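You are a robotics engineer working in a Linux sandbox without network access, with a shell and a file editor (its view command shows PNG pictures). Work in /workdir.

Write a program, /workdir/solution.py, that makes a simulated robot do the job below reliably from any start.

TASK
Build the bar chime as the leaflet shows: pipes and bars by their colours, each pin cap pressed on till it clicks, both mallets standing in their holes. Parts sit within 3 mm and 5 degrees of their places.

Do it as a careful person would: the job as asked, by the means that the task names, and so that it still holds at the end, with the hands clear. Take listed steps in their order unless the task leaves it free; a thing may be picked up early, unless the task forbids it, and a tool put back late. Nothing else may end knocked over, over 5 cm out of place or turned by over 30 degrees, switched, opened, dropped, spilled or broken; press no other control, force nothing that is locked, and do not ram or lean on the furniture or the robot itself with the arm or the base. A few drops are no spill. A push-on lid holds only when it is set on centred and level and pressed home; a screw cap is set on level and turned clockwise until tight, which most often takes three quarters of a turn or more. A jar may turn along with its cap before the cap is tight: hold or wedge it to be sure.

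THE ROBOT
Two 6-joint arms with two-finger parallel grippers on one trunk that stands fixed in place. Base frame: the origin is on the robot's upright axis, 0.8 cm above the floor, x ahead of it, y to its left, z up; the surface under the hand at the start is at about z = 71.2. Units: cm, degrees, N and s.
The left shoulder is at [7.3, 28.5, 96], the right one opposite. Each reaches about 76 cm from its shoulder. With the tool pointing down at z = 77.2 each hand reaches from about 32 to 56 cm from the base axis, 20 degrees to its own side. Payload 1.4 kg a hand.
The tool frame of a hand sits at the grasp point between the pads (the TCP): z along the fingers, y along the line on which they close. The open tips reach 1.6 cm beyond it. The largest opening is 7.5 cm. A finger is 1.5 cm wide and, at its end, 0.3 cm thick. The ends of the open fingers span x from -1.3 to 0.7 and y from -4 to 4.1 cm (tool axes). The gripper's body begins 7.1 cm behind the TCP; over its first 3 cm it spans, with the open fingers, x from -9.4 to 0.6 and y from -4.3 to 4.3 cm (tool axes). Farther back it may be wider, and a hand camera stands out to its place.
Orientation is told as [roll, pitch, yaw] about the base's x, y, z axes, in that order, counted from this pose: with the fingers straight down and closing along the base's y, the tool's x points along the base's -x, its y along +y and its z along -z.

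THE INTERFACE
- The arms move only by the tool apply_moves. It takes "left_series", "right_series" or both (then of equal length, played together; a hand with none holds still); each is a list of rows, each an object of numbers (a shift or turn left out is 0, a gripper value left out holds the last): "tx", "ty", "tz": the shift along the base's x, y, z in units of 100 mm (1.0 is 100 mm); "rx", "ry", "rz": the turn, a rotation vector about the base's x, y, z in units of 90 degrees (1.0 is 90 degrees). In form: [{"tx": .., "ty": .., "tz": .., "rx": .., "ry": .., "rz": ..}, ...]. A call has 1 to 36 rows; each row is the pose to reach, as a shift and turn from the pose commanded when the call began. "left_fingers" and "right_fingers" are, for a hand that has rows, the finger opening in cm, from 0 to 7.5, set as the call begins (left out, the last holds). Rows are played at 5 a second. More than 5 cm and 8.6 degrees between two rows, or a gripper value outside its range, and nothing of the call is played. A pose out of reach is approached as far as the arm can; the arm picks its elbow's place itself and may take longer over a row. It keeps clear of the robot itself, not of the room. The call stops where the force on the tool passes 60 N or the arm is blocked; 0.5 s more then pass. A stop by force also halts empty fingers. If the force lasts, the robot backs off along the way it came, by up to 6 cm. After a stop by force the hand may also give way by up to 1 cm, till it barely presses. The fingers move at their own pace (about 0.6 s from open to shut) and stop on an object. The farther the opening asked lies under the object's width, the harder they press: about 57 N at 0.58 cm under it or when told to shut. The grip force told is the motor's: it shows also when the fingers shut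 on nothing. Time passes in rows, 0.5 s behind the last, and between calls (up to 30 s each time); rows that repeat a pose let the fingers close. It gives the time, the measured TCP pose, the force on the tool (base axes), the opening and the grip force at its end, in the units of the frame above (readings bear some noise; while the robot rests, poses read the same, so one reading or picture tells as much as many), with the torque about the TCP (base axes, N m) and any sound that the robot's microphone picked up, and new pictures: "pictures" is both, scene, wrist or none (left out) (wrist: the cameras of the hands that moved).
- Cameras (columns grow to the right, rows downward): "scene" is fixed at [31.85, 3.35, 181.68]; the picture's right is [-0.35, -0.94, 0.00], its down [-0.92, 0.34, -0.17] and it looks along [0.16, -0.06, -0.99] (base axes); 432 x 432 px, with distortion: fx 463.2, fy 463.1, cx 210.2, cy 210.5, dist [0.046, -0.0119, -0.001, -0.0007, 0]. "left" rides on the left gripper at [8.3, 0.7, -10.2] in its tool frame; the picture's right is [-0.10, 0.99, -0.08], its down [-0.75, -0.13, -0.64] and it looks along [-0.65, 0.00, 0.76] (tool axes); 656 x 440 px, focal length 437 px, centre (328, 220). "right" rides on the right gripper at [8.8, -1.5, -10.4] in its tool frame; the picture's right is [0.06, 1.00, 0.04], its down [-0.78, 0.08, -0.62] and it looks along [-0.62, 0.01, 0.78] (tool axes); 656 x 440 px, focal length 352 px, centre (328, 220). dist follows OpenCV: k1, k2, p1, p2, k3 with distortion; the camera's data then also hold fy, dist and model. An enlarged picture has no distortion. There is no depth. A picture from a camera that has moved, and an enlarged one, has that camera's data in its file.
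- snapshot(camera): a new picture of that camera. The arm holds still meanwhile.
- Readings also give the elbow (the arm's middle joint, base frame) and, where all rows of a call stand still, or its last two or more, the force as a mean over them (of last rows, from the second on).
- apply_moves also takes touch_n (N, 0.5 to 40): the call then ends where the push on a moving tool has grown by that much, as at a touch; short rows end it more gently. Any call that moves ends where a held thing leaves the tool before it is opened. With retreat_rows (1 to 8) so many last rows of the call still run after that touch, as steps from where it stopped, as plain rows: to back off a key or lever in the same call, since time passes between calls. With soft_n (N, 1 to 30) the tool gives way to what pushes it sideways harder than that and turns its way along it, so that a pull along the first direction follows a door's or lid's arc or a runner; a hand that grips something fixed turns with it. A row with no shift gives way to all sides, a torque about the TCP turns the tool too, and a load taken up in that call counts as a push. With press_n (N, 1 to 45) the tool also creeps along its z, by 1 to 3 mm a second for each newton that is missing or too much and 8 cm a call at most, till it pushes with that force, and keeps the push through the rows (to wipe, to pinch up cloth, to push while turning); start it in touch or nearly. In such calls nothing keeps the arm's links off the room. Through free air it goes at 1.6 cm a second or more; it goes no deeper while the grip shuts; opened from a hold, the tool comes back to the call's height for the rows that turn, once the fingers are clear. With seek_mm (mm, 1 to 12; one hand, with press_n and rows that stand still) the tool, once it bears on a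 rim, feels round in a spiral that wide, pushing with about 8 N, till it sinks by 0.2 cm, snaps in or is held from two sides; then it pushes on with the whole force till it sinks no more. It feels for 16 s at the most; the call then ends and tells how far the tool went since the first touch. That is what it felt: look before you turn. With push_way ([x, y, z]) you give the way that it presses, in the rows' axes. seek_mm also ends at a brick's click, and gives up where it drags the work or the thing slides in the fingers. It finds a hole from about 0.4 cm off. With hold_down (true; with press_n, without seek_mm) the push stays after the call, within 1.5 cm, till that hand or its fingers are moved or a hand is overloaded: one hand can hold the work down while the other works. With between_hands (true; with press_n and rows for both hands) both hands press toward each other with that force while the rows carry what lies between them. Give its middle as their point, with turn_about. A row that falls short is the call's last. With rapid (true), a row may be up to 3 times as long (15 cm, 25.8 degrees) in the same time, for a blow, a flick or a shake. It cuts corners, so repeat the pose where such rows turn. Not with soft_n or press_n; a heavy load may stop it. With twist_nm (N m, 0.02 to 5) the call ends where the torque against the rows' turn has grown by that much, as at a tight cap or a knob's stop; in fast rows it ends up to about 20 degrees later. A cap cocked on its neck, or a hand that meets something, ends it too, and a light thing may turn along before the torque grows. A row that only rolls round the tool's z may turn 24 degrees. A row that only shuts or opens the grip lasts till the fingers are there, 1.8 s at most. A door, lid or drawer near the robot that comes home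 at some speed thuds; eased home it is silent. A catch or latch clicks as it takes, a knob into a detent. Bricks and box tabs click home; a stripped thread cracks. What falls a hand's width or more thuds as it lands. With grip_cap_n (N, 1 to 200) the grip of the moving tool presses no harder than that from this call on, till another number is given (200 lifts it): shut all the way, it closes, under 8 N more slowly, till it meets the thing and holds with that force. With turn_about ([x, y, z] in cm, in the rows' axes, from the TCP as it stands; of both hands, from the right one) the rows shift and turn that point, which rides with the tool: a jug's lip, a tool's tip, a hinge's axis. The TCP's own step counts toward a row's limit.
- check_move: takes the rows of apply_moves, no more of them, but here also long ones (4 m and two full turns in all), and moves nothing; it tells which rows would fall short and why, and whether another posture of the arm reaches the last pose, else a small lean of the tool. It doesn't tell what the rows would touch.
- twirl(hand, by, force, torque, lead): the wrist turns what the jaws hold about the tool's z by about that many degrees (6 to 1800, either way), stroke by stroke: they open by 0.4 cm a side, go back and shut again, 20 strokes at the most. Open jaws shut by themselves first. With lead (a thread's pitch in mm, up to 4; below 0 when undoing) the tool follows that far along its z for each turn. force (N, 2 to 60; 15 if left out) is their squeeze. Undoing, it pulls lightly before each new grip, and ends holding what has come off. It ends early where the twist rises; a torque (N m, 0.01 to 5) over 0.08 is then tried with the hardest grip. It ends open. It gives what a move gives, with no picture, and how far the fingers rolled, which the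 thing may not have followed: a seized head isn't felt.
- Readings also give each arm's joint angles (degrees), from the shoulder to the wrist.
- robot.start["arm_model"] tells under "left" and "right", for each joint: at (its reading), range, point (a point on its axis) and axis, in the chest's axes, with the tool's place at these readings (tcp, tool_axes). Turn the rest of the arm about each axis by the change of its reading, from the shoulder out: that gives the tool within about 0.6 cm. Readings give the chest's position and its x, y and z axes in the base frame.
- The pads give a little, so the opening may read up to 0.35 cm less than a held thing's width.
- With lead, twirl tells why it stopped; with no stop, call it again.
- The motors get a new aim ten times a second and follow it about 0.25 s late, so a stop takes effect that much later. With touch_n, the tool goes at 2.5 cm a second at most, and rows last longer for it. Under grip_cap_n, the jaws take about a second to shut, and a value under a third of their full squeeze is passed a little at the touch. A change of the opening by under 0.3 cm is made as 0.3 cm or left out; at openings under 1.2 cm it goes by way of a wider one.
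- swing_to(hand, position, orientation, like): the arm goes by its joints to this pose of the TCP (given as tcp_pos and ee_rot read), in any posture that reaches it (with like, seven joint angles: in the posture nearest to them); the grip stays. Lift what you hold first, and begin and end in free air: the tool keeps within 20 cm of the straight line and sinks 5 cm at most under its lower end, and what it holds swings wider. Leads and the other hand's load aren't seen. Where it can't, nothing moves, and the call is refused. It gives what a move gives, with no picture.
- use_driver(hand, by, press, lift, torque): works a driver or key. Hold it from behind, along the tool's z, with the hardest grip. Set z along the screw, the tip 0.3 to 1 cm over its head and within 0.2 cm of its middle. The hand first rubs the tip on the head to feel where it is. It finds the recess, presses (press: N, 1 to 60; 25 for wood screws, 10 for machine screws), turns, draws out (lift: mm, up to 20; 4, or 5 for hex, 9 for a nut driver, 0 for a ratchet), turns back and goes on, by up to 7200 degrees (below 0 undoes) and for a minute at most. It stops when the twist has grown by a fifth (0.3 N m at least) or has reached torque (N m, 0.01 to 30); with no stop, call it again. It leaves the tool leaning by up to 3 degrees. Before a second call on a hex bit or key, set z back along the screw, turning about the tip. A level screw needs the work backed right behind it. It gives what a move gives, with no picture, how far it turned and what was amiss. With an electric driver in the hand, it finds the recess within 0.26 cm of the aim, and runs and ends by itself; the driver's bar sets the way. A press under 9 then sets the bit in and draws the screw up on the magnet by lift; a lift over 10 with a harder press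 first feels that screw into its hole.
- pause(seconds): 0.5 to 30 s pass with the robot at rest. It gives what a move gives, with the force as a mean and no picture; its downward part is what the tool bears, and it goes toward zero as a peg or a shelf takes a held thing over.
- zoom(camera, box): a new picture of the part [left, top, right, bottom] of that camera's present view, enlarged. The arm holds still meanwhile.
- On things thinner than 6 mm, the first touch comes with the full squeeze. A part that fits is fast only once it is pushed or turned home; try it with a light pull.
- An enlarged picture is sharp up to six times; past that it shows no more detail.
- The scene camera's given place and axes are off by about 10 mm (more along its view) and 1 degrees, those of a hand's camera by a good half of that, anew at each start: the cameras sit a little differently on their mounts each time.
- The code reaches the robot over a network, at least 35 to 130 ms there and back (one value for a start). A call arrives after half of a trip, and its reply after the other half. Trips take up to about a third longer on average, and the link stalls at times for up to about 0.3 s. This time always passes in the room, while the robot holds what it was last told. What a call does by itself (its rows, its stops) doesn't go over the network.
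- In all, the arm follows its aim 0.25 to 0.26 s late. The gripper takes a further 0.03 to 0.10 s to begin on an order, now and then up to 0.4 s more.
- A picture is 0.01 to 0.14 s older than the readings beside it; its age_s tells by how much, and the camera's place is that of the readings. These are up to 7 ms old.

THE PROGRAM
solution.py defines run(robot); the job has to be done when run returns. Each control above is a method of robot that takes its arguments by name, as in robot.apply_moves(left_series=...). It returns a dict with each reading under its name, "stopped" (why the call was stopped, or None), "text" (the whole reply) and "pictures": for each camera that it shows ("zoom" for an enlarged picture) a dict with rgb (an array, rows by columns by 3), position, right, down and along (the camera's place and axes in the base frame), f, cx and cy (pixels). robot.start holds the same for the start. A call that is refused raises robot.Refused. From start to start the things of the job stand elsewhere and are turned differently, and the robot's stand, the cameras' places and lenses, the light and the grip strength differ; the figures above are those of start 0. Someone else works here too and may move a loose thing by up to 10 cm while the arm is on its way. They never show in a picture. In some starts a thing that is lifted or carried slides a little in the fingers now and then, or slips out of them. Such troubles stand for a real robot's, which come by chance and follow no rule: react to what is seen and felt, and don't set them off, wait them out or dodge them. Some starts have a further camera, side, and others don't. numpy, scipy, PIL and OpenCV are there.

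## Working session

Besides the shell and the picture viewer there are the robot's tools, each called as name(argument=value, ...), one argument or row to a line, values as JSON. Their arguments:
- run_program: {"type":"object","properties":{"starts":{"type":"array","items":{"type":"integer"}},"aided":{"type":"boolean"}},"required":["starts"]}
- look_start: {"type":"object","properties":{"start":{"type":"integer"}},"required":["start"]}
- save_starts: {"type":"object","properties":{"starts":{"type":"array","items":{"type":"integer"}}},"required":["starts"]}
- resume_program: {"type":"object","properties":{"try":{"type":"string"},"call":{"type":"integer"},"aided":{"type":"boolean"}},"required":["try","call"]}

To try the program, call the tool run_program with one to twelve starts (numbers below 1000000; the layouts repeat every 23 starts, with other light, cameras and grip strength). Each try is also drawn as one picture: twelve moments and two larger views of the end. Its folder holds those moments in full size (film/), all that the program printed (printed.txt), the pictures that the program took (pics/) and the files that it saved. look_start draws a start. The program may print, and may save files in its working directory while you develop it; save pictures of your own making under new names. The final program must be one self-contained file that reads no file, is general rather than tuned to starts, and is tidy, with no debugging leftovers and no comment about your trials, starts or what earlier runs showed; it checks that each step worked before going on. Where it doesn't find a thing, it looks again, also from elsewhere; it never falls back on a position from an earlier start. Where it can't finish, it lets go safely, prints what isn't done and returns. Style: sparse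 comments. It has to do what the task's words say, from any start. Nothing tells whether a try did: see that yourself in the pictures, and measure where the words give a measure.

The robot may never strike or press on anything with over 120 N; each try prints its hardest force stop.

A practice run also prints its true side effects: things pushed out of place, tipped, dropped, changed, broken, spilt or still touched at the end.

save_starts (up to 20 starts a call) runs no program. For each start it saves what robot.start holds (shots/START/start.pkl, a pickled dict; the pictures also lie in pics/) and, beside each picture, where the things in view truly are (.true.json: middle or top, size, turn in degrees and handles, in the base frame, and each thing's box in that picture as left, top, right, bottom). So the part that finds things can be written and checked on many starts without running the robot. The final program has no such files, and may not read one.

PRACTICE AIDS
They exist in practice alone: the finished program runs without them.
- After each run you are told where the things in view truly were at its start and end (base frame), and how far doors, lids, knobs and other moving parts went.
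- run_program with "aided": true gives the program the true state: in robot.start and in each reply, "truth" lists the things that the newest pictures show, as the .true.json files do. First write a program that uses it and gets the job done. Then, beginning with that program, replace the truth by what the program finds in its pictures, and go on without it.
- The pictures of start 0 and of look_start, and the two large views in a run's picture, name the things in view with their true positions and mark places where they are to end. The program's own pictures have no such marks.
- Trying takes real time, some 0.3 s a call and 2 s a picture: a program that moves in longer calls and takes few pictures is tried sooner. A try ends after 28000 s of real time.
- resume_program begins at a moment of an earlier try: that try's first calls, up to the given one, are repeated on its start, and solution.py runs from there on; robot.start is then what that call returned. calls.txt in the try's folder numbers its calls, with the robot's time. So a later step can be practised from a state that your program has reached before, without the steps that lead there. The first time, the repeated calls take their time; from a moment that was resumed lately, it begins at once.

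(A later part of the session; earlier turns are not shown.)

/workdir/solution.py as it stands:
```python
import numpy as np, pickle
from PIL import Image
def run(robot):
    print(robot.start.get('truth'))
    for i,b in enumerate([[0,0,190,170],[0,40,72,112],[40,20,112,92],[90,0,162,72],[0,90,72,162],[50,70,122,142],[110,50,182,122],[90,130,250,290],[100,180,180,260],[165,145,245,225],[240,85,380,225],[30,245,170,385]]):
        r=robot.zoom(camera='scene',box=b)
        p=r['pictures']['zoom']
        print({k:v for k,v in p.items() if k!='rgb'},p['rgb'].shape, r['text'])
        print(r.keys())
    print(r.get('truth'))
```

View /workdir/m.png

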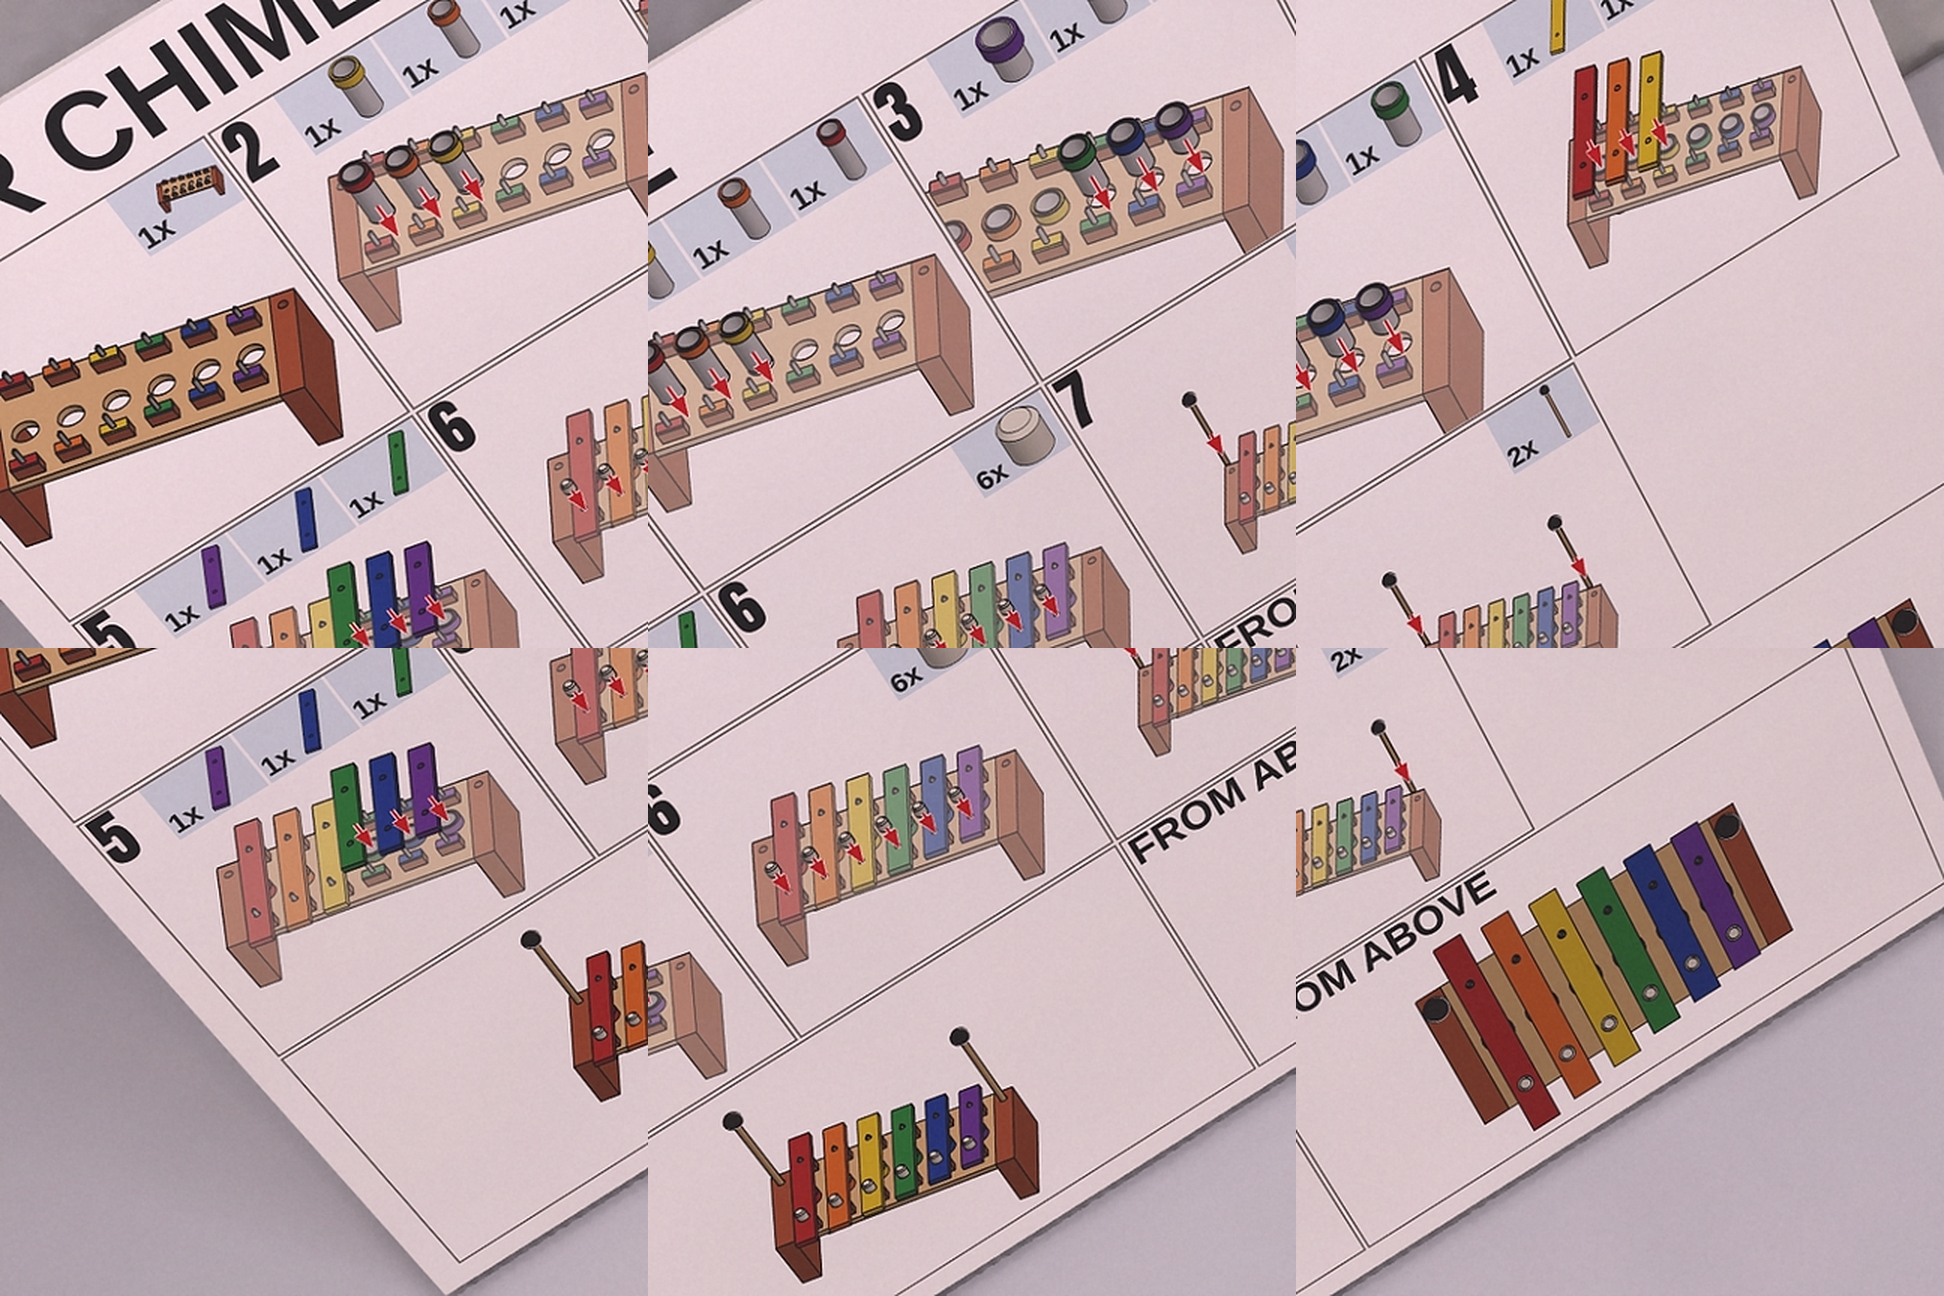

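View /workdir/m2.png

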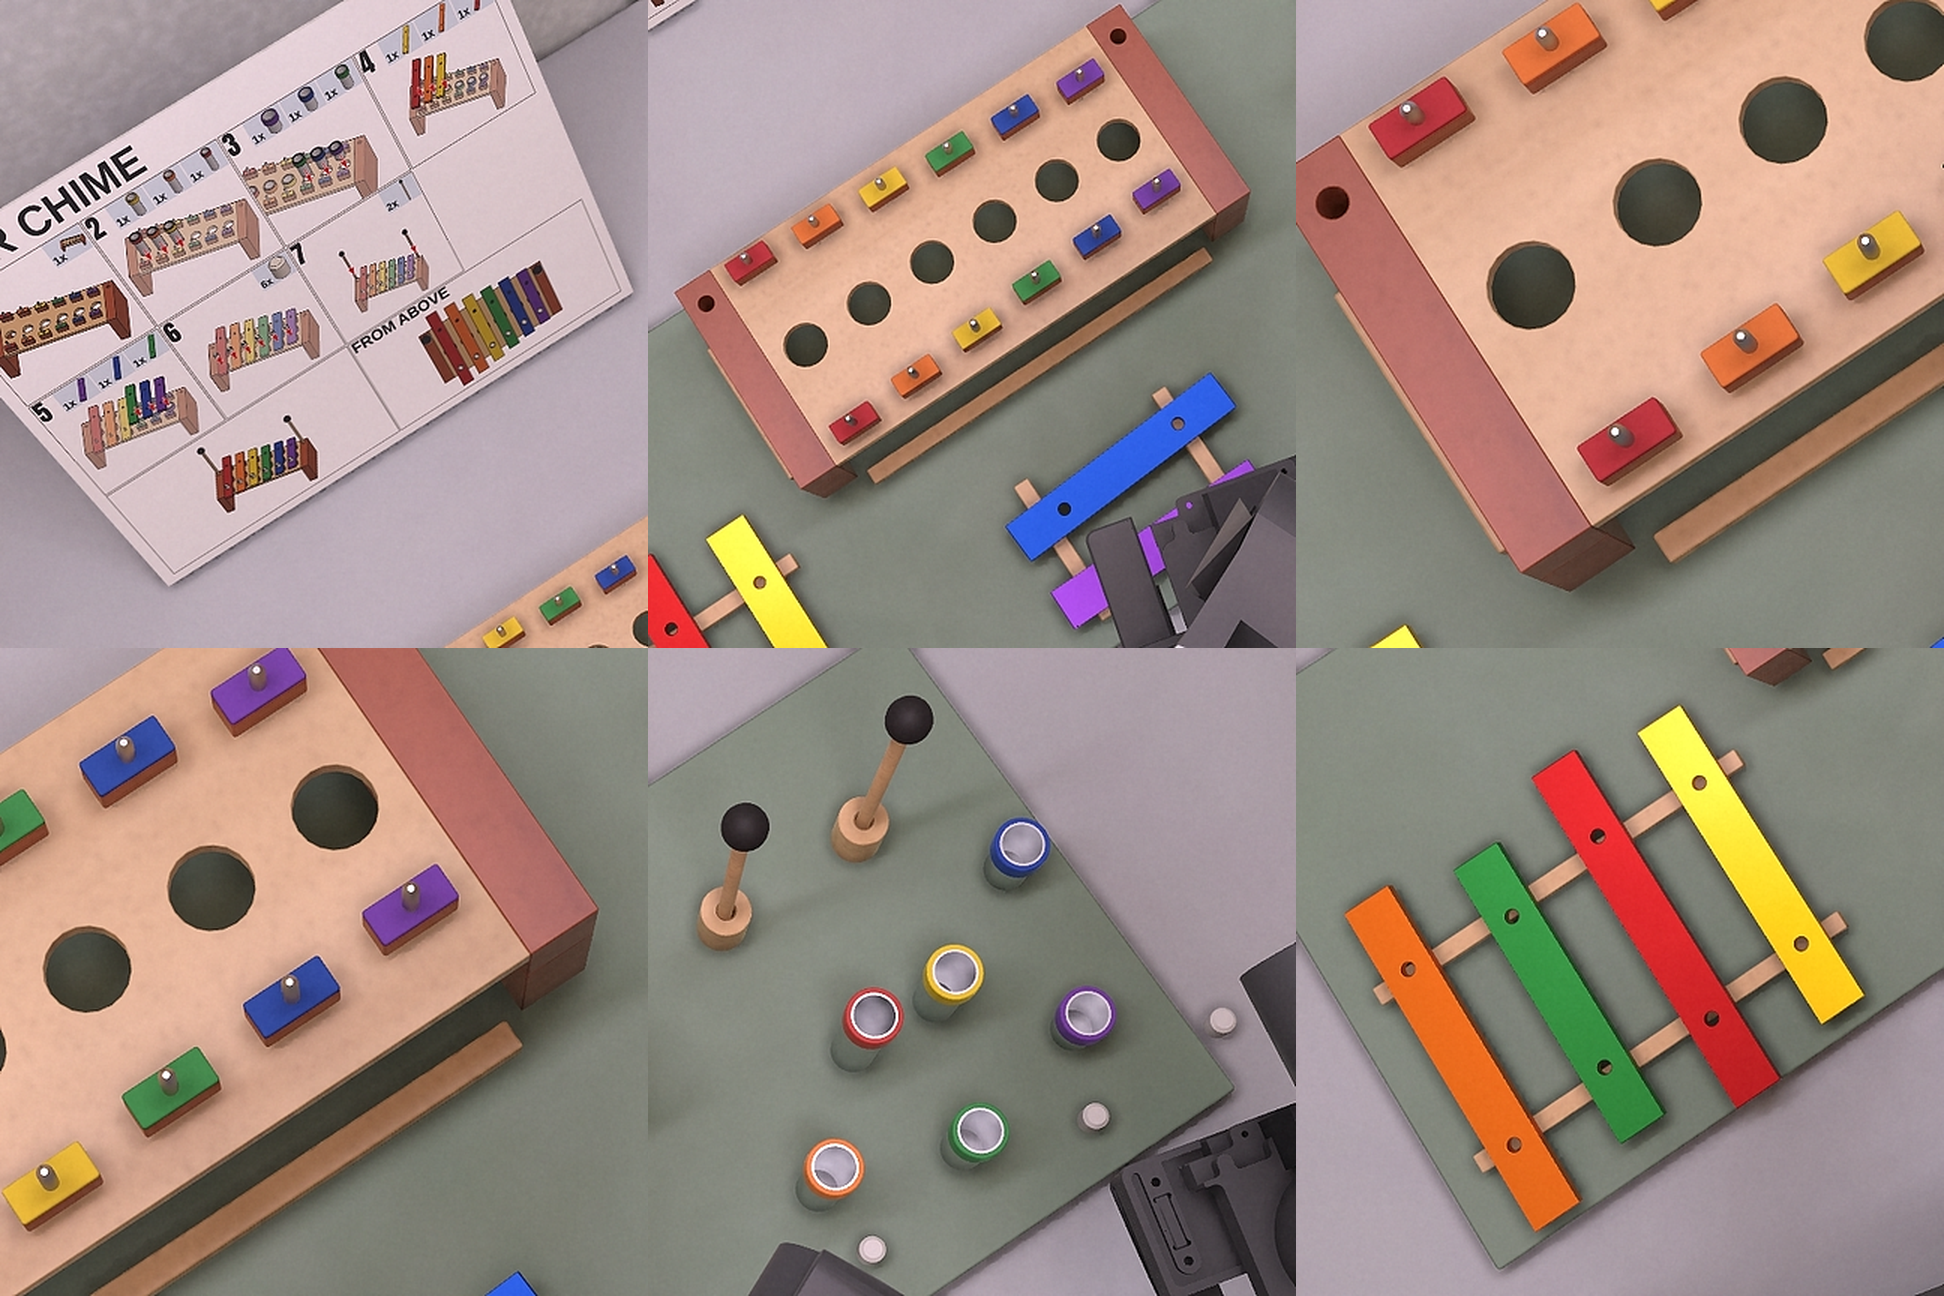

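View /workdir/runs/003_start0/film.png

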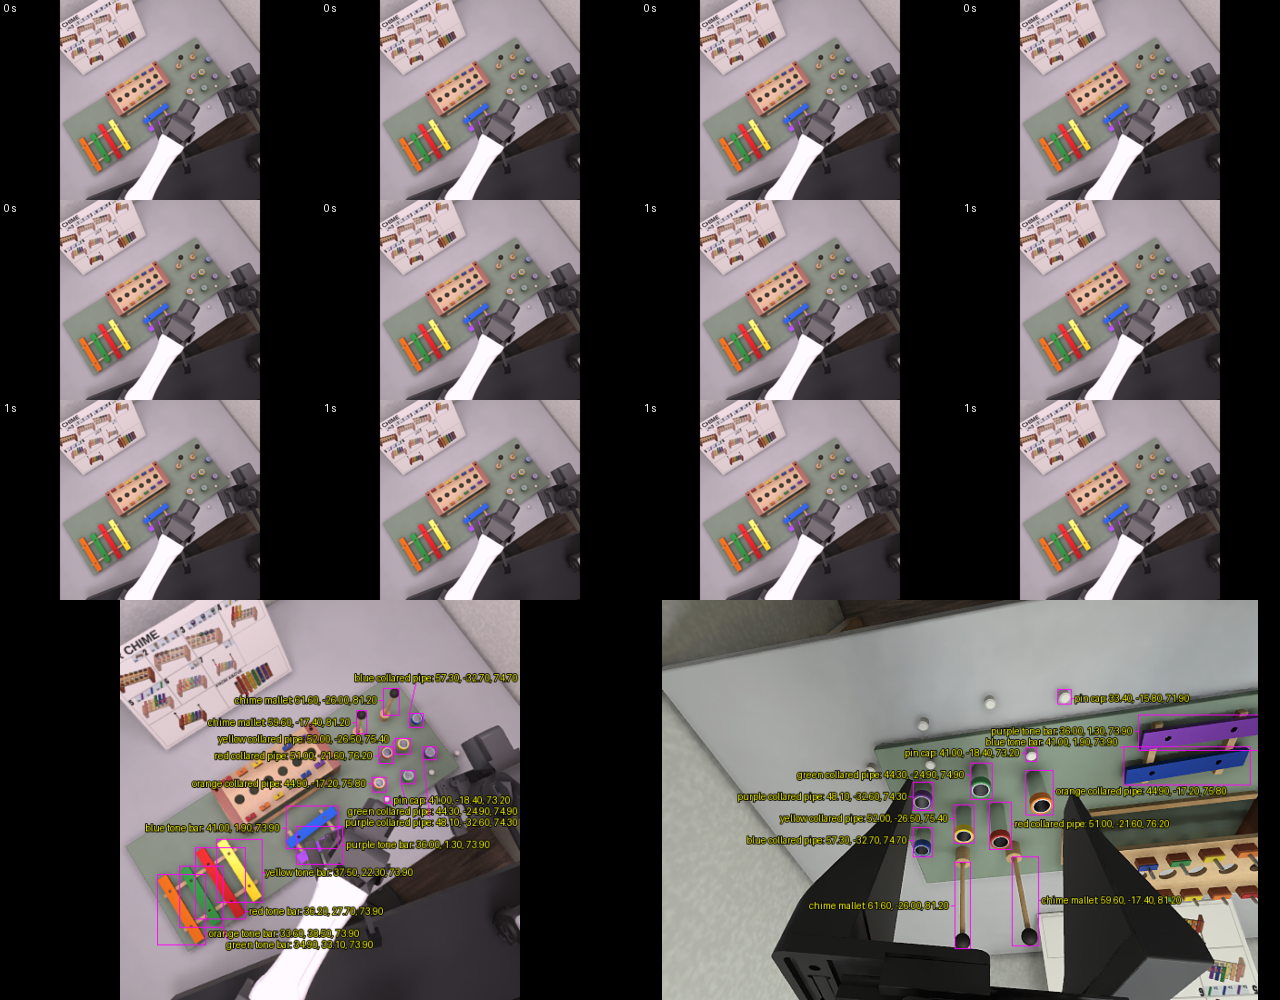

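```bash
cd /workdir; python3 - <<'E'
import json,glob,pickle
import numpy as np
for i in range(12):
    T={}
    for f in glob.glob(f'shots/{i}/pics/*.true.json'):
        for t in json.load(open(f))['things']:
            T[(t['name'],tuple(t['centre']))]=t
    d=pickle.load(open(f'shots/{i}/start.pkl','rb'))
    print('==',i,{c:(round(p['f']),p['rgb'].shape[:2]) for c,p in d['pictures'].items()},d['pictures']['scene']['position'], 'dist' in d['pictures']['left'])
    s=''
    for k,t in sorted(T.items(),key=lambda kv:kv[0][0].split()[-1]):
        n=t['name'].split()
        s+=f"{n[0][:3]}{n[-1][:3]} {t['centre'][0]:.0f},{t['centre'][1]:.0f}"
        if 'bar' in n: s+=f" y{t['yaw']:.0f} L{t['size'][1]}"
        elif 'pipe' in n and i<4: s+=f" h{t['size'][2]}"
        elif 'mallet' in n: s+=f" h{t['size'][2]} t{t['tilt']}"
        elif 'cap' in n: s+=f" {t['foot_top_z']}"
        elif 'pipe' not in n: s+=str(t)
        s+='; '
    print(s)
E
```

```text
== 0 {'scene': (463, (432, 432)), 'right': (352, (440, 656)), 'left': (437, (440, 656))} [ 31.85   3.35 181.68] False
redbar 36,28 y-77 L19.1; orabar 34,38 y-77 L18.1; yelbar 38,22 y-77 L17.0; grebar 35,33 y-77 L15.7; blubar 41,2 y-164 L14.7; purbar 36,1 y-167 L13.6; pincap 33,-16 [71.2, 72.6]; pincap 41,-18 [72.6, 73.9]; chimal 60,-17 h17.2 t2; chimal 62,-26 h17.2 t0; redpip 51,-22 h7.4; orapip 45,-17 h6.5; yelpip 52,-26 h5.7; grepip 44,-25 h4.8; blupip 57,-33 h4.2; purpip 48,-33 h3.4; 
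== 1 {'scene': (408, (432, 432)), 'right': (399, (440, 656)), 'left': (399, (440, 656))} [ 26.71  11.29 179.69] False
redbar 42,34 y-90 L19.7; orabar 42,46 y-90 L18.6; yelbar 42,28 y-90 L17.5; grebar 42,40 y-90 L16.1; blubar 41,6 y180 L15.2; purbar 36,7 y176 L14.0; pincap 30,-4 [71.1, 72.5]; pincap 36,-6 [72.5, 73.9]; chimal 55,-17 h17.8 t0; chimal 55,-26 h17.8 t0; redpip 46,-19 h7.6; orapip 49,-29 h6.7; yelpip 53,-11 h5.9; grepip 40,-21 h4.9; blupip 44,-24 h4.3; purpip 46,-8 h3.5; 
== 2 {'scene': (385, (432, 432)), 'right': (419, (440, 656)), 'left': (415, (440, 656)), 'side': (514, (488, 656))} [ 31.79  12.61 183.18] False
redbar 48,30 y-98 L18.9; orabar 50,41 y-98 L17.9; yelbar 48,25 y-98 L16.9; grebar 49,36 y-98 L15.5; blubar 43,5 y164 L14.6; purbar 39,8 y169 L13.4; pincap 36,-6 [73.6, 74.9]; pincap 28,-11 [72.3, 73.6]; chimal 53,-20 h17.1 t0; chimal 52,-29 h17.1 t0; redpip 51,-34 h7.3; orapip 48,-17 h6.4; yelpip 39,-31 h5.7; grepip 43,-25 h4.7; blupip 43,-10 h4.2; purpip 40,-20 h3.4; 
== 3 {'scene': (372, (432, 432)), 'right': (348, (440, 656)), 'left': (408, (440, 656))} [ 30.43  17.96 182.45] False
redbar 41,38 y-86 L18.7; orabar 40,49 y-86 L17.7; yelbar 41,33 y-86 L16.6; grebar 40,44 y-86 L15.3; blubar 35,10 y-158 L14.4; purbar 41,15 y-158 L13.3; pincap 34,3 [72.6, 73.9]; pincap 33,-10 [71.3, 72.6]; chimal 56,-9 h16.9 t0; chimal 56,-17 h16.9 t2; redpip 48,-23 h7.2; orapip 52,-18 h6.4; yelpip 49,-6 h5.6; grepip 44,-11 h4.7; blupip 43,-22 h4.1; purpip 41,-6 h3.4; 
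== 4 {'scene': (371, (432, 432)), 'right': (419, (440, 656)), 'left': (400, (440, 656)), 'side': (598, (488, 656))} [ 64.12 -11.11 178.63] False
redbar 35,30 y-75 L18.7; orabar 32,41 y-75 L17.7; yelbar 36,25 y-75 L16.7; grebar 34,35 y-75 L15.4; blubar 35,5 y-159 L14.4; purbar 41,5 y13 L13.3; pincap 30,-10 [71.6, 72.9]; pincap 36,-19 [71.6, 72.9]; chimal 59,-14 h16.9 t0; chimal 62,-22 h16.9 t1; redpip 46,-23; orapip 45,-15; yelpip 54,-18; grepip 50,-16; blupip 56,-30; purpip 50,-26; 
== 5 {'scene': (474, (432, 432)), 'right': (366, (440, 656)), 'left': (437, (440, 656)), 'side': (598, (488, 656))} [ 53.74 -24.63 180.24] False
redbar 37,30 y-78 L20.0; orabar 34,42 y-78 L18.9; yelbar 38,24 y-78 L17.8; grebar 35,36 y-78 L16.4; blubar 35,0 y19 L15.4; purbar 39,3 y-161 L14.2; pincap 36,-13 [73.6, 75.0]; pincap 41,-16 [73.6, 75.0]; chimal 60,-18 h18.0 t0; chimal 62,-27 h18.0 t0; redpip 55,-23; orapip 62,-32; yelpip 52,-13; grepip 48,-24; blupip 49,-16; purpip 50,-32; 
== 6 {'scene': (543, (432, 432)), 'right': (361, (440, 656)), 'left': (396, (440, 656)), 'side': (616, (488, 656))} [ 19.2  -19.45 190.14] False
redbar 22,43 y-57 L19.5; orabar 16,52 y-57 L18.4; yelbar 26,38 y-57 L17.3; grebar 19,48 y-57 L16.0; blubar 36,19 y-140 L15.0; purbar 30,19 y-152 L13.8; pincap 34,1 [73.0, 74.4]; pincap 37,-2 [73.0, 74.4]; chimal 61,8 h17.6 t0; chimal 66,0 h17.6 t0; redpip 44,5; orapip 54,-10; yelpip 51,9; grepip 58,-3; blupip 63,-8; purpip 49,-2; 
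== 7 {'scene': (548, (432, 432)), 'right': (418, (440, 656)), 'left': (411, (440, 656)), 'side': (462, (488, 656))} [ 19.02  12.96 217.23] False
redbar 34,51 y-79 L19.9; orabar 31,63 y-79 L18.8; yelbar 35,46 y-79 L17.7; grebar 32,57 y-79 L16.3; blubar 38,25 y-169 L15.3; purbar 33,25 y-175 L14.1; pincap 34,6 [73.1, 74.5]; pincap 30,4 [71.7, 73.1]; chimal 56,3 h17.9 t0; chimal 58,-5 h17.9 t0; redpip 53,-11; orapip 50,-2; yelpip 52,9; grepip 45,-12; blupip 44,-5; purpip 43,7; 
== 8 {'scene': (420, (432, 432)), 'right': (402, (440, 656)), 'left': (376, (440, 656))} [ 33.26  11.27 180.78] False
redbar 39,32 y-86 L19.9; orabar 39,44 y-86 L18.8; yelbar 40,27 y-86 L17.7; grebar 39,38 y-86 L16.3; blubar 36,5 y-173 L15.3; purbar 40,5 y-171 L14.1; pincap 30,-2 [70.9, 72.6]; pincap 35,-8 [72.5, 73.8]; chimal 56,-18 h17.9 t0; chimal 56,-27 h17.9 t0; redpip 49,-14; orapip 50,-31; yelpip 44,-20; grepip 46,-24; blupip 40,-17; purpip 43,-28; 
== 9 {'scene': (408, (432, 432)), 'right': (430, (440, 656)), 'left': (353, (440, 656))} [ 31.42  10.17 181.68] False
redbar 37,38 y-82 L18.8; orabar 35,49 y-82 L17.8; yelbar 38,32 y-82 L16.8; grebar 36,43 y-82 L15.4; blubar 40,13 y-172 L14.5; purbar 34,12 y8 L13.4; pincap 27,1 [71.2, 72.5]; pincap 36,-6 [72.5, 73.8]; chimal 56,-8 h17.0 t2; chimal 57,-17 h17.0 t2; redpip 51,-17; orapip 52,-11; yelpip 51,-22; grepip 44,-20; blupip 39,-13; purpip 38,-3; 
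== 10 {'scene': (415, (432, 432)), 'right': (350, (440, 656)), 'left': (366, (440, 656)), 'side': (479, (488, 656))} [ 12.14   1.86 176.74] False
redbar 36,39 y-85 L19.5; orabar 36,50 y-85 L18.5; yelbar 37,33 y-85 L17.4; grebar 36,44 y-85 L16.0; blubar 32,9 y13 L15.0; purbar 38,12 y5 L13.9; pincap 28,1 [71.8, 73.2]; pincap 28,-6 [71.7, 73.3]; chimal 54,-11 h17.6 t0; chimal 54,-19 h17.6 t0; redpip 49,-7; orapip 45,-19; yelpip 39,-21; grepip 51,-23; blupip 40,-15; purpip 37,-12; 
== 11 {'scene': (389, (432, 432)), 'right': (369, (440, 656)), 'left': (404, (440, 656)), 'side': (453, (488, 656))} [ 44.44 -10.89 180.04] False
redbar 27,33 y-59 L18.6; orabar 22,42 y-59 L17.6; yelbar 30,28 y-59 L16.6; grebar 25,37 y-59 L15.3; blubar 38,11 y-158 L14.4; purbar 36,6 y-158 L13.2; pincap 38,-10 [71.2, 72.5]; pincap 44,-11 [72.5, 73.8]; chimal 63,-3 h16.8 t0; chimal 67,-10 h16.8 t0; redpip 55,-7; orapip 61,-12; yelpip 59,-18; grepip 48,-8; blupip 54,-14; purpip 64,-16; 
```

```bash
cd /workdir; mkdir -p dev
cat > dev/base0.py <<'E'
import numpy as np, pickle, time
from scipy.spatial.transform import Rotation as Rot
R0=np.diag([-1.,1,-1])
LOG=[]
class Rob:
    def __init__(s,robot):
        s.r=robot; s.last=dict(robot.start)
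    def upd(s,r):
        s.last.update(r); return r
    def pose(s,h):
        return np.array(s.last[h+'_tcp_pos'],float), Rot.from_euler('xyz',s.last[h+'_ee_rot'],degrees=True).as_matrix()@R0
    def rel(s,h,d,w=(0,0,0),n=None,hold=0,**kw):
        d=np.array(d,float); w=np.array(w,float)
        if n is None: n=int(max(1,np.ceil(np.linalg.norm(d)/3),np.ceil(np.linalg.norm(w)/6)))
        rows=[dict(zip(('tx','ty','tz','rx','ry','rz'),map(float,np.r_[d/10,w/90]*min(1,(i+1)/n)))) for i in range(n+hold)]
        return s.upd(s.r.apply_moves(**{h+'_series':rows},**kw))
    def go(s,h,p,R,**kw):
        p0,Rc=s.pose(h)
        return s.rel(h,np.array(p)-p0,Rot.from_matrix(R@Rc.T).as_rotvec(degrees=True),**kw)
    def grip(s,h,w,**kw):
        return s.rel(h,(0,0,0),n=1,hold=3,**{h+'_fingers':w},**kw)
    def snap(s,c,tag='',box=None):
        r=s.r.snapshot(camera=c) if box is None else s.r.zoom(camera=c,box=[int(b) for b in box])
        p=r['pictures'][c if box is None else 'zoom']
        LOG.append(dict(tag=tag,cam=c,box=box,pic=p,state={k:v for k,v in s.last.items() if k not in('pictures','text')},truth=r.get('truth')))
        return p
    def show(s,h,tag=''):
        l=s.last
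        print(tag,l['time_s'],l[h+'_tcp_pos'],l[h+'_ee_rot'],'F',l[h+'_force'],'w',l[h+'_width'],l[h+'_grasp_force'],'q',l[h+'_joint angles'],l['stopped'])
def ori(yaw,tilt,roll=0):
    return Rot.from_euler('ZYX',[yaw,-tilt,roll],degrees=True).as_matrix()@R0
def save():
    pickle.dump(LOG,open('log.pkl','wb'))
E
cat dev/base0.py - > solution.py <<'E'
def run(robot):
    t0=time.time()
    b=Rob(robot)
    print(b.go('left',(30,30,105),ori(0,0))['text'])
    for w in (7.5,4,1.3,0):
        b.grip('right',w); b.show('right'); b.snap('right',f'w{w}')
    b.snap('right','tips',(246,110,410,220))
    b.grip('right',3)
    b.go('right',(48,-10,115),ori(30,90)); b.show('right')
    b.snap('scene','a'); b.snap('scene','az',(200,80,420,300))
    b.go('right',(48,-10,115),ori(30,90)@Rot.from_euler('z',90,degrees=True).as_matrix()); b.show('right')
    b.snap('scene','b'); b.snap('scene','bz',(200,80,420,300))
    b.snap('scene','bz',(220,100,320,200))
    b.go('right',(40,-12,100),ori(0,0)); b.show('right')
    b.go('left',(40,12,104),ori(-90,45)); b.show('left')
    b.snap('left','c')
    b.snap('left','c',(246,110,410,220))
    b.go('right',(40,-12,100),ori(-60,0)); b.show('right')
    b.snap('left','d')
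    b.snap('left','d',(246,110,410,220))
    save(); print(time.time()-t0)
E
python3 - <<'E'
import json,glob
for i in (8,10):
    print([t for t in json.load(open(f'/workdir/shots/{i}/pics/000_right.true.json'))['things'] if 'cap' in t['name']])
E
```

```text
[{'name': 'pin cap', 'centre': [30.2, -2.2, 71.7], 'size': [1.4, 1.4, 1.4], 'yaw': -88.0, 'tilt': 90, 'foot_top_z': [70.9, 72.6], 'box': [567, 6, 590, 28]}, {'name': 'pin cap', 'centre': [34.6, -7.9, 73.2], 'size': [1.4, 1.4, 1.4], 'yaw': -176.0, 'tilt': 0, 'foot_top_z': [72.5, 73.8], 'box': [492, 64, 513, 84]}]
[{'name': 'pin cap', 'centre': [27.5, 0.8, 72.5], 'size': [1.4, 1.4, 1.4], 'yaw': 72.0, 'tilt': 0, 'foot_top_z': [71.8, 73.2], 'box': [586, 36, 610, 54]}, {'name': 'pin cap', 'centre': [28.4, -6.2, 72.5], 'size': [1.4, 1.4, 1.4], 'yaw': -4.0, 'tilt': 90, 'foot_top_z': [71.7, 73.3], 'box': [509, 37, 531, 56]}]
```

run_program(
  starts=[0],
)

```text
start 0: the program ran to its end; ended at 30 s after 25 calls; force stops 0; side effects: none; picture: runs/004_start0/film.png
truly, at the start (base frame, cm): red collared pipe middle [51.0, -21.6, 76.2], turned 129.0 degrees; red tone bar middle [36.2, 27.7, 73.9], turned -77.0 degrees; orange collared pipe middle [44.9, -17.2, 75.8], turned 15.0 degrees; orange tone bar middle [33.6, 38.5, 73.9], turned -77.0 degrees; yellow collared pipe middle [52.0, -26.5, 75.4], turned -105.0 degrees; yellow tone bar middle [37.5, 22.3, 73.9], turned -77.0 degrees; green collared pipe middle [44.3, -24.9, 74.9], turned 45.0 degrees; green tone bar middle [34.9, 33.1, 73.9], turned -77.0 degrees; blue collared pipe middle [57.3, -32.7, 74.7], turned -78.0 degrees; blue tone bar middle [41.0, 1.9, 73.9], turned -164.0 degrees; purple collared pipe middle [48.1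, -32.6, 74.3], turned 22.0 degrees; purple tone bar middle [36.0, 1.3, 73.9], turned -167.0 degrees; chime mallet middle [59.6, -17.4, 81.2], turned -77.0 degrees; chime mallet middle [61.6, -26.0, 81.2], turned -77.0 degrees; pin cap middle [33.4, -15.8, 71.9], turned 47.0 degrees; pin cap middle [41.0, -18.4, 73.2], turned -14.0 degrees
truly, at the end (base frame, cm): red collared pipe middle [51.0, -21.6, 76.2], turned 129.0 degrees; red tone bar middle [36.2, 27.7, 73.9], turned -77.0 degrees; orange collared pipe middle [44.9, -17.2, 75.8], turned 15.0 degrees; orange tone bar middle [33.6, 38.5, 73.9], turned -77.0 degrees; yellow collared pipe middle [52.0, -26.5, 75.4], turned -105.0 degrees; yellow tone bar middle [37.5, 22.3, 73.9], turned -77.0 degrees; green collared pipe middle [44.3, -24.9, 74.9], turned 45.0 degrees; green tone bar middle [34.9, 33.1, 73.9], turned -77.0 degrees; blue collared pipe middle [57.3, -32.7, 74.7], turned -78.0 degrees; blue tone bar middle [41.0, 1.9, 73.9], turned -164.0 degrees; purple collared pipe middle [48.1, -32.6, 74.3], turned 22.0 degrees; purple tone bar middle [36.0, 1.3, 73.9], turned -167.0 degrees; chime mallet middle [59.6, -17.4, 81.2], turned -77.0 degrees; chime mallet middle [61.6, -26.0, 81.2], turned -77.0 degrees; pin cap middle [33.4, -15.8, 71.9], turned 47.0 degrees; pin cap middle [41.0, -18.4, 73.2], turned -14.0 degrees
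time_s: 2.4
left_tcp_pos: [29.17, 21.58, 103.27]
left_ee_rot: [0.3, 0.0, 0.1]
left_force: [-2.1, -0.2, -1.9]
left_torque: [0.04, -0.06, 0.04]
left_width: 7.5
left_grasp_force: 0.1
left_joint angles: [17.1, 4.7, 0.0, 87.7, 87.7, 90.2, 17.2]
left_elbow: [10.0, 28.81, 122.31]
left hand out of reach, approached as far as the arm can: row 9 (row 9: joint 4 at its end (1 is at the shoulder); short by 2.9 cm and 0.0 degrees)
right_tcp_pos: [28.64, -27.09, 98.95]
right_ee_rot: [0.3, 0.2, -0.1]
right_force: [-0.4, -0.8, 0.6]
right_torque: [0.01, -0.05, 0.01]
right_width: 7.5
right_grasp_force: 0.1
right_joint angles: [5.9, 0.1, 0.0, 102.4, 77.7, 89.7, 6.0]
right_elbow: [8.0, -29.8, 122.41]
left joints allow a turn about the tool's z of: [140.0, -100.0]
chest position: [-0.01, -0.01, 96.01]
chest axes: [[1.0, 0.0, 0.0], [0.0, 1.0, 0.0], [0.0, 0.0, 1.0]]
 3.8 [28.64, -27.09, 98.95] [0.3, 0.2, -0.1] F [-0.3, 0.4, -1.5] w 7.5 0.2 q [5.9, 0.1, 0.0, 102.4, 77.7, 89.7, 6.0] None
 5.5 [28.64, -27.1, 98.95] [0.3, 0.2, -0.1] F [-0.4, 0.8, -0.1] w 4.0 0.1 q [5.9, 0.1, 0.0, 102.4, 77.7, 89.7, 6.0] None
 7.1 [28.64, -27.1, 98.95] [0.3, 0.2, -0.1] F [-0.2, 0.8, 0.1] w 1.3 0.1 q [5.9, 0.1, 0.0, 102.4, 77.7, 89.7, 6.0] None
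 8.8 [28.64, -27.11, 98.95] [0.3, 0.2, -0.1] F [0.4, -0.1, 0.4] w 0.0 43.5 q [5.9, 0.1, 0.0, 102.4, 77.7, 89.7, 6.0] None
 14.4 [47.87, -10.04, 115.1] [103.5, -89.7, -73.6] F [0.6, -0.8, 2.8] w 3.0 0.0 q [23.0, -10.2, 0.0, 119.7, -19.6, 83.1, 0.3] None
 18.1 [48.07, -9.86, 115.1] [90.2, -0.4, -60.0] F [-3.9, -1.7, -1.3] w 3.0 0.0 q [15.0, -5.8, 0.0, 126.1, -30.5, 75.0, 89.6] None
 22.6 [40.48, -12.13, 100.68] [4.6, -2.5, -2.8] F [-8.0, -2.3, -3.5] w 3.0 0.1 q [23.2, 33.5, 0.0, 54.7, 87.5, 87.0, 26.1] None
 26.6 [39.87, 12.07, 103.99] [-0.4, -45.2, -89.9] F [4.5, -0.2, 2.5] w 7.5 0.0 q [15.2, 14.3, 0.0, 79.4, 71.9, 46.7, -69.1] None
 29.4 [39.94, -11.9, 99.66] [-0.4, 0.2, -59.7] F [3.2, 1.8, 0.9] w 3.0 0.0 q [21.5, 27.5, 0.0, 66.5, 86.3, 89.9, 81.2] None
22.062536478042603
```

```bash
cd /workdir; cat > dev/mont.py <<'E'
import sys,pickle,numpy as np,cv2
from PIL import Image
def mont(ims,cols=3,out='/workdir/m.png',sc=1.0,labels=None):
    ims=[np.ascontiguousarray(i) for i in ims]
    if sc!=1: ims=[cv2.resize(i,None,fx=sc,fy=sc,interpolation=cv2.INTER_AREA if sc<1 else cv2.INTER_CUBIC) for i in ims]
    h=max(i.shape[0] for i in ims); w=max(i.shape[1] for i in ims)
    rows=(len(ims)+cols-1)//cols
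    W=np.zeros((rows*h,cols*w,3),np.uint8)
    for k,i in enumerate(ims):
        if i.ndim==2: i=np.dstack([i]*3)
        i=i.copy()
        if labels: cv2.putText(i,str(labels[k]),(3,14),0,0.5,(255,255,0),1)
        W[k//cols*h:k//cols*h+i.shape[0],k%cols*w:k%cols*w+i.shape[1]]=i
    Image.fromarray(W).save(out)
if __name__=='__main__':
    L=pickle.load(open(sys.argv[1],'rb'))
    idx=eval(sys.argv[2]) if len(sys.argv)>2 else range(len(L))
    mont([L[i]['pic']['rgb'] for i in idx],int(sys.argv[3]) if len(sys.argv)>3 else 3,sc=float(sys.argv[4]) if len(sys.argv)>4 else 1,labels=[f"{i} {L[i]['tag']}" for i in idx])
E
ls runs/004_start0; python3 dev/mont.py runs/004_start0/log.pkl "[0,2,3,4,6,8,10,11,12]" 3
```

```text
calls.txt
film
film.png
log.pkl
pics
printed.txt
solution.py
```

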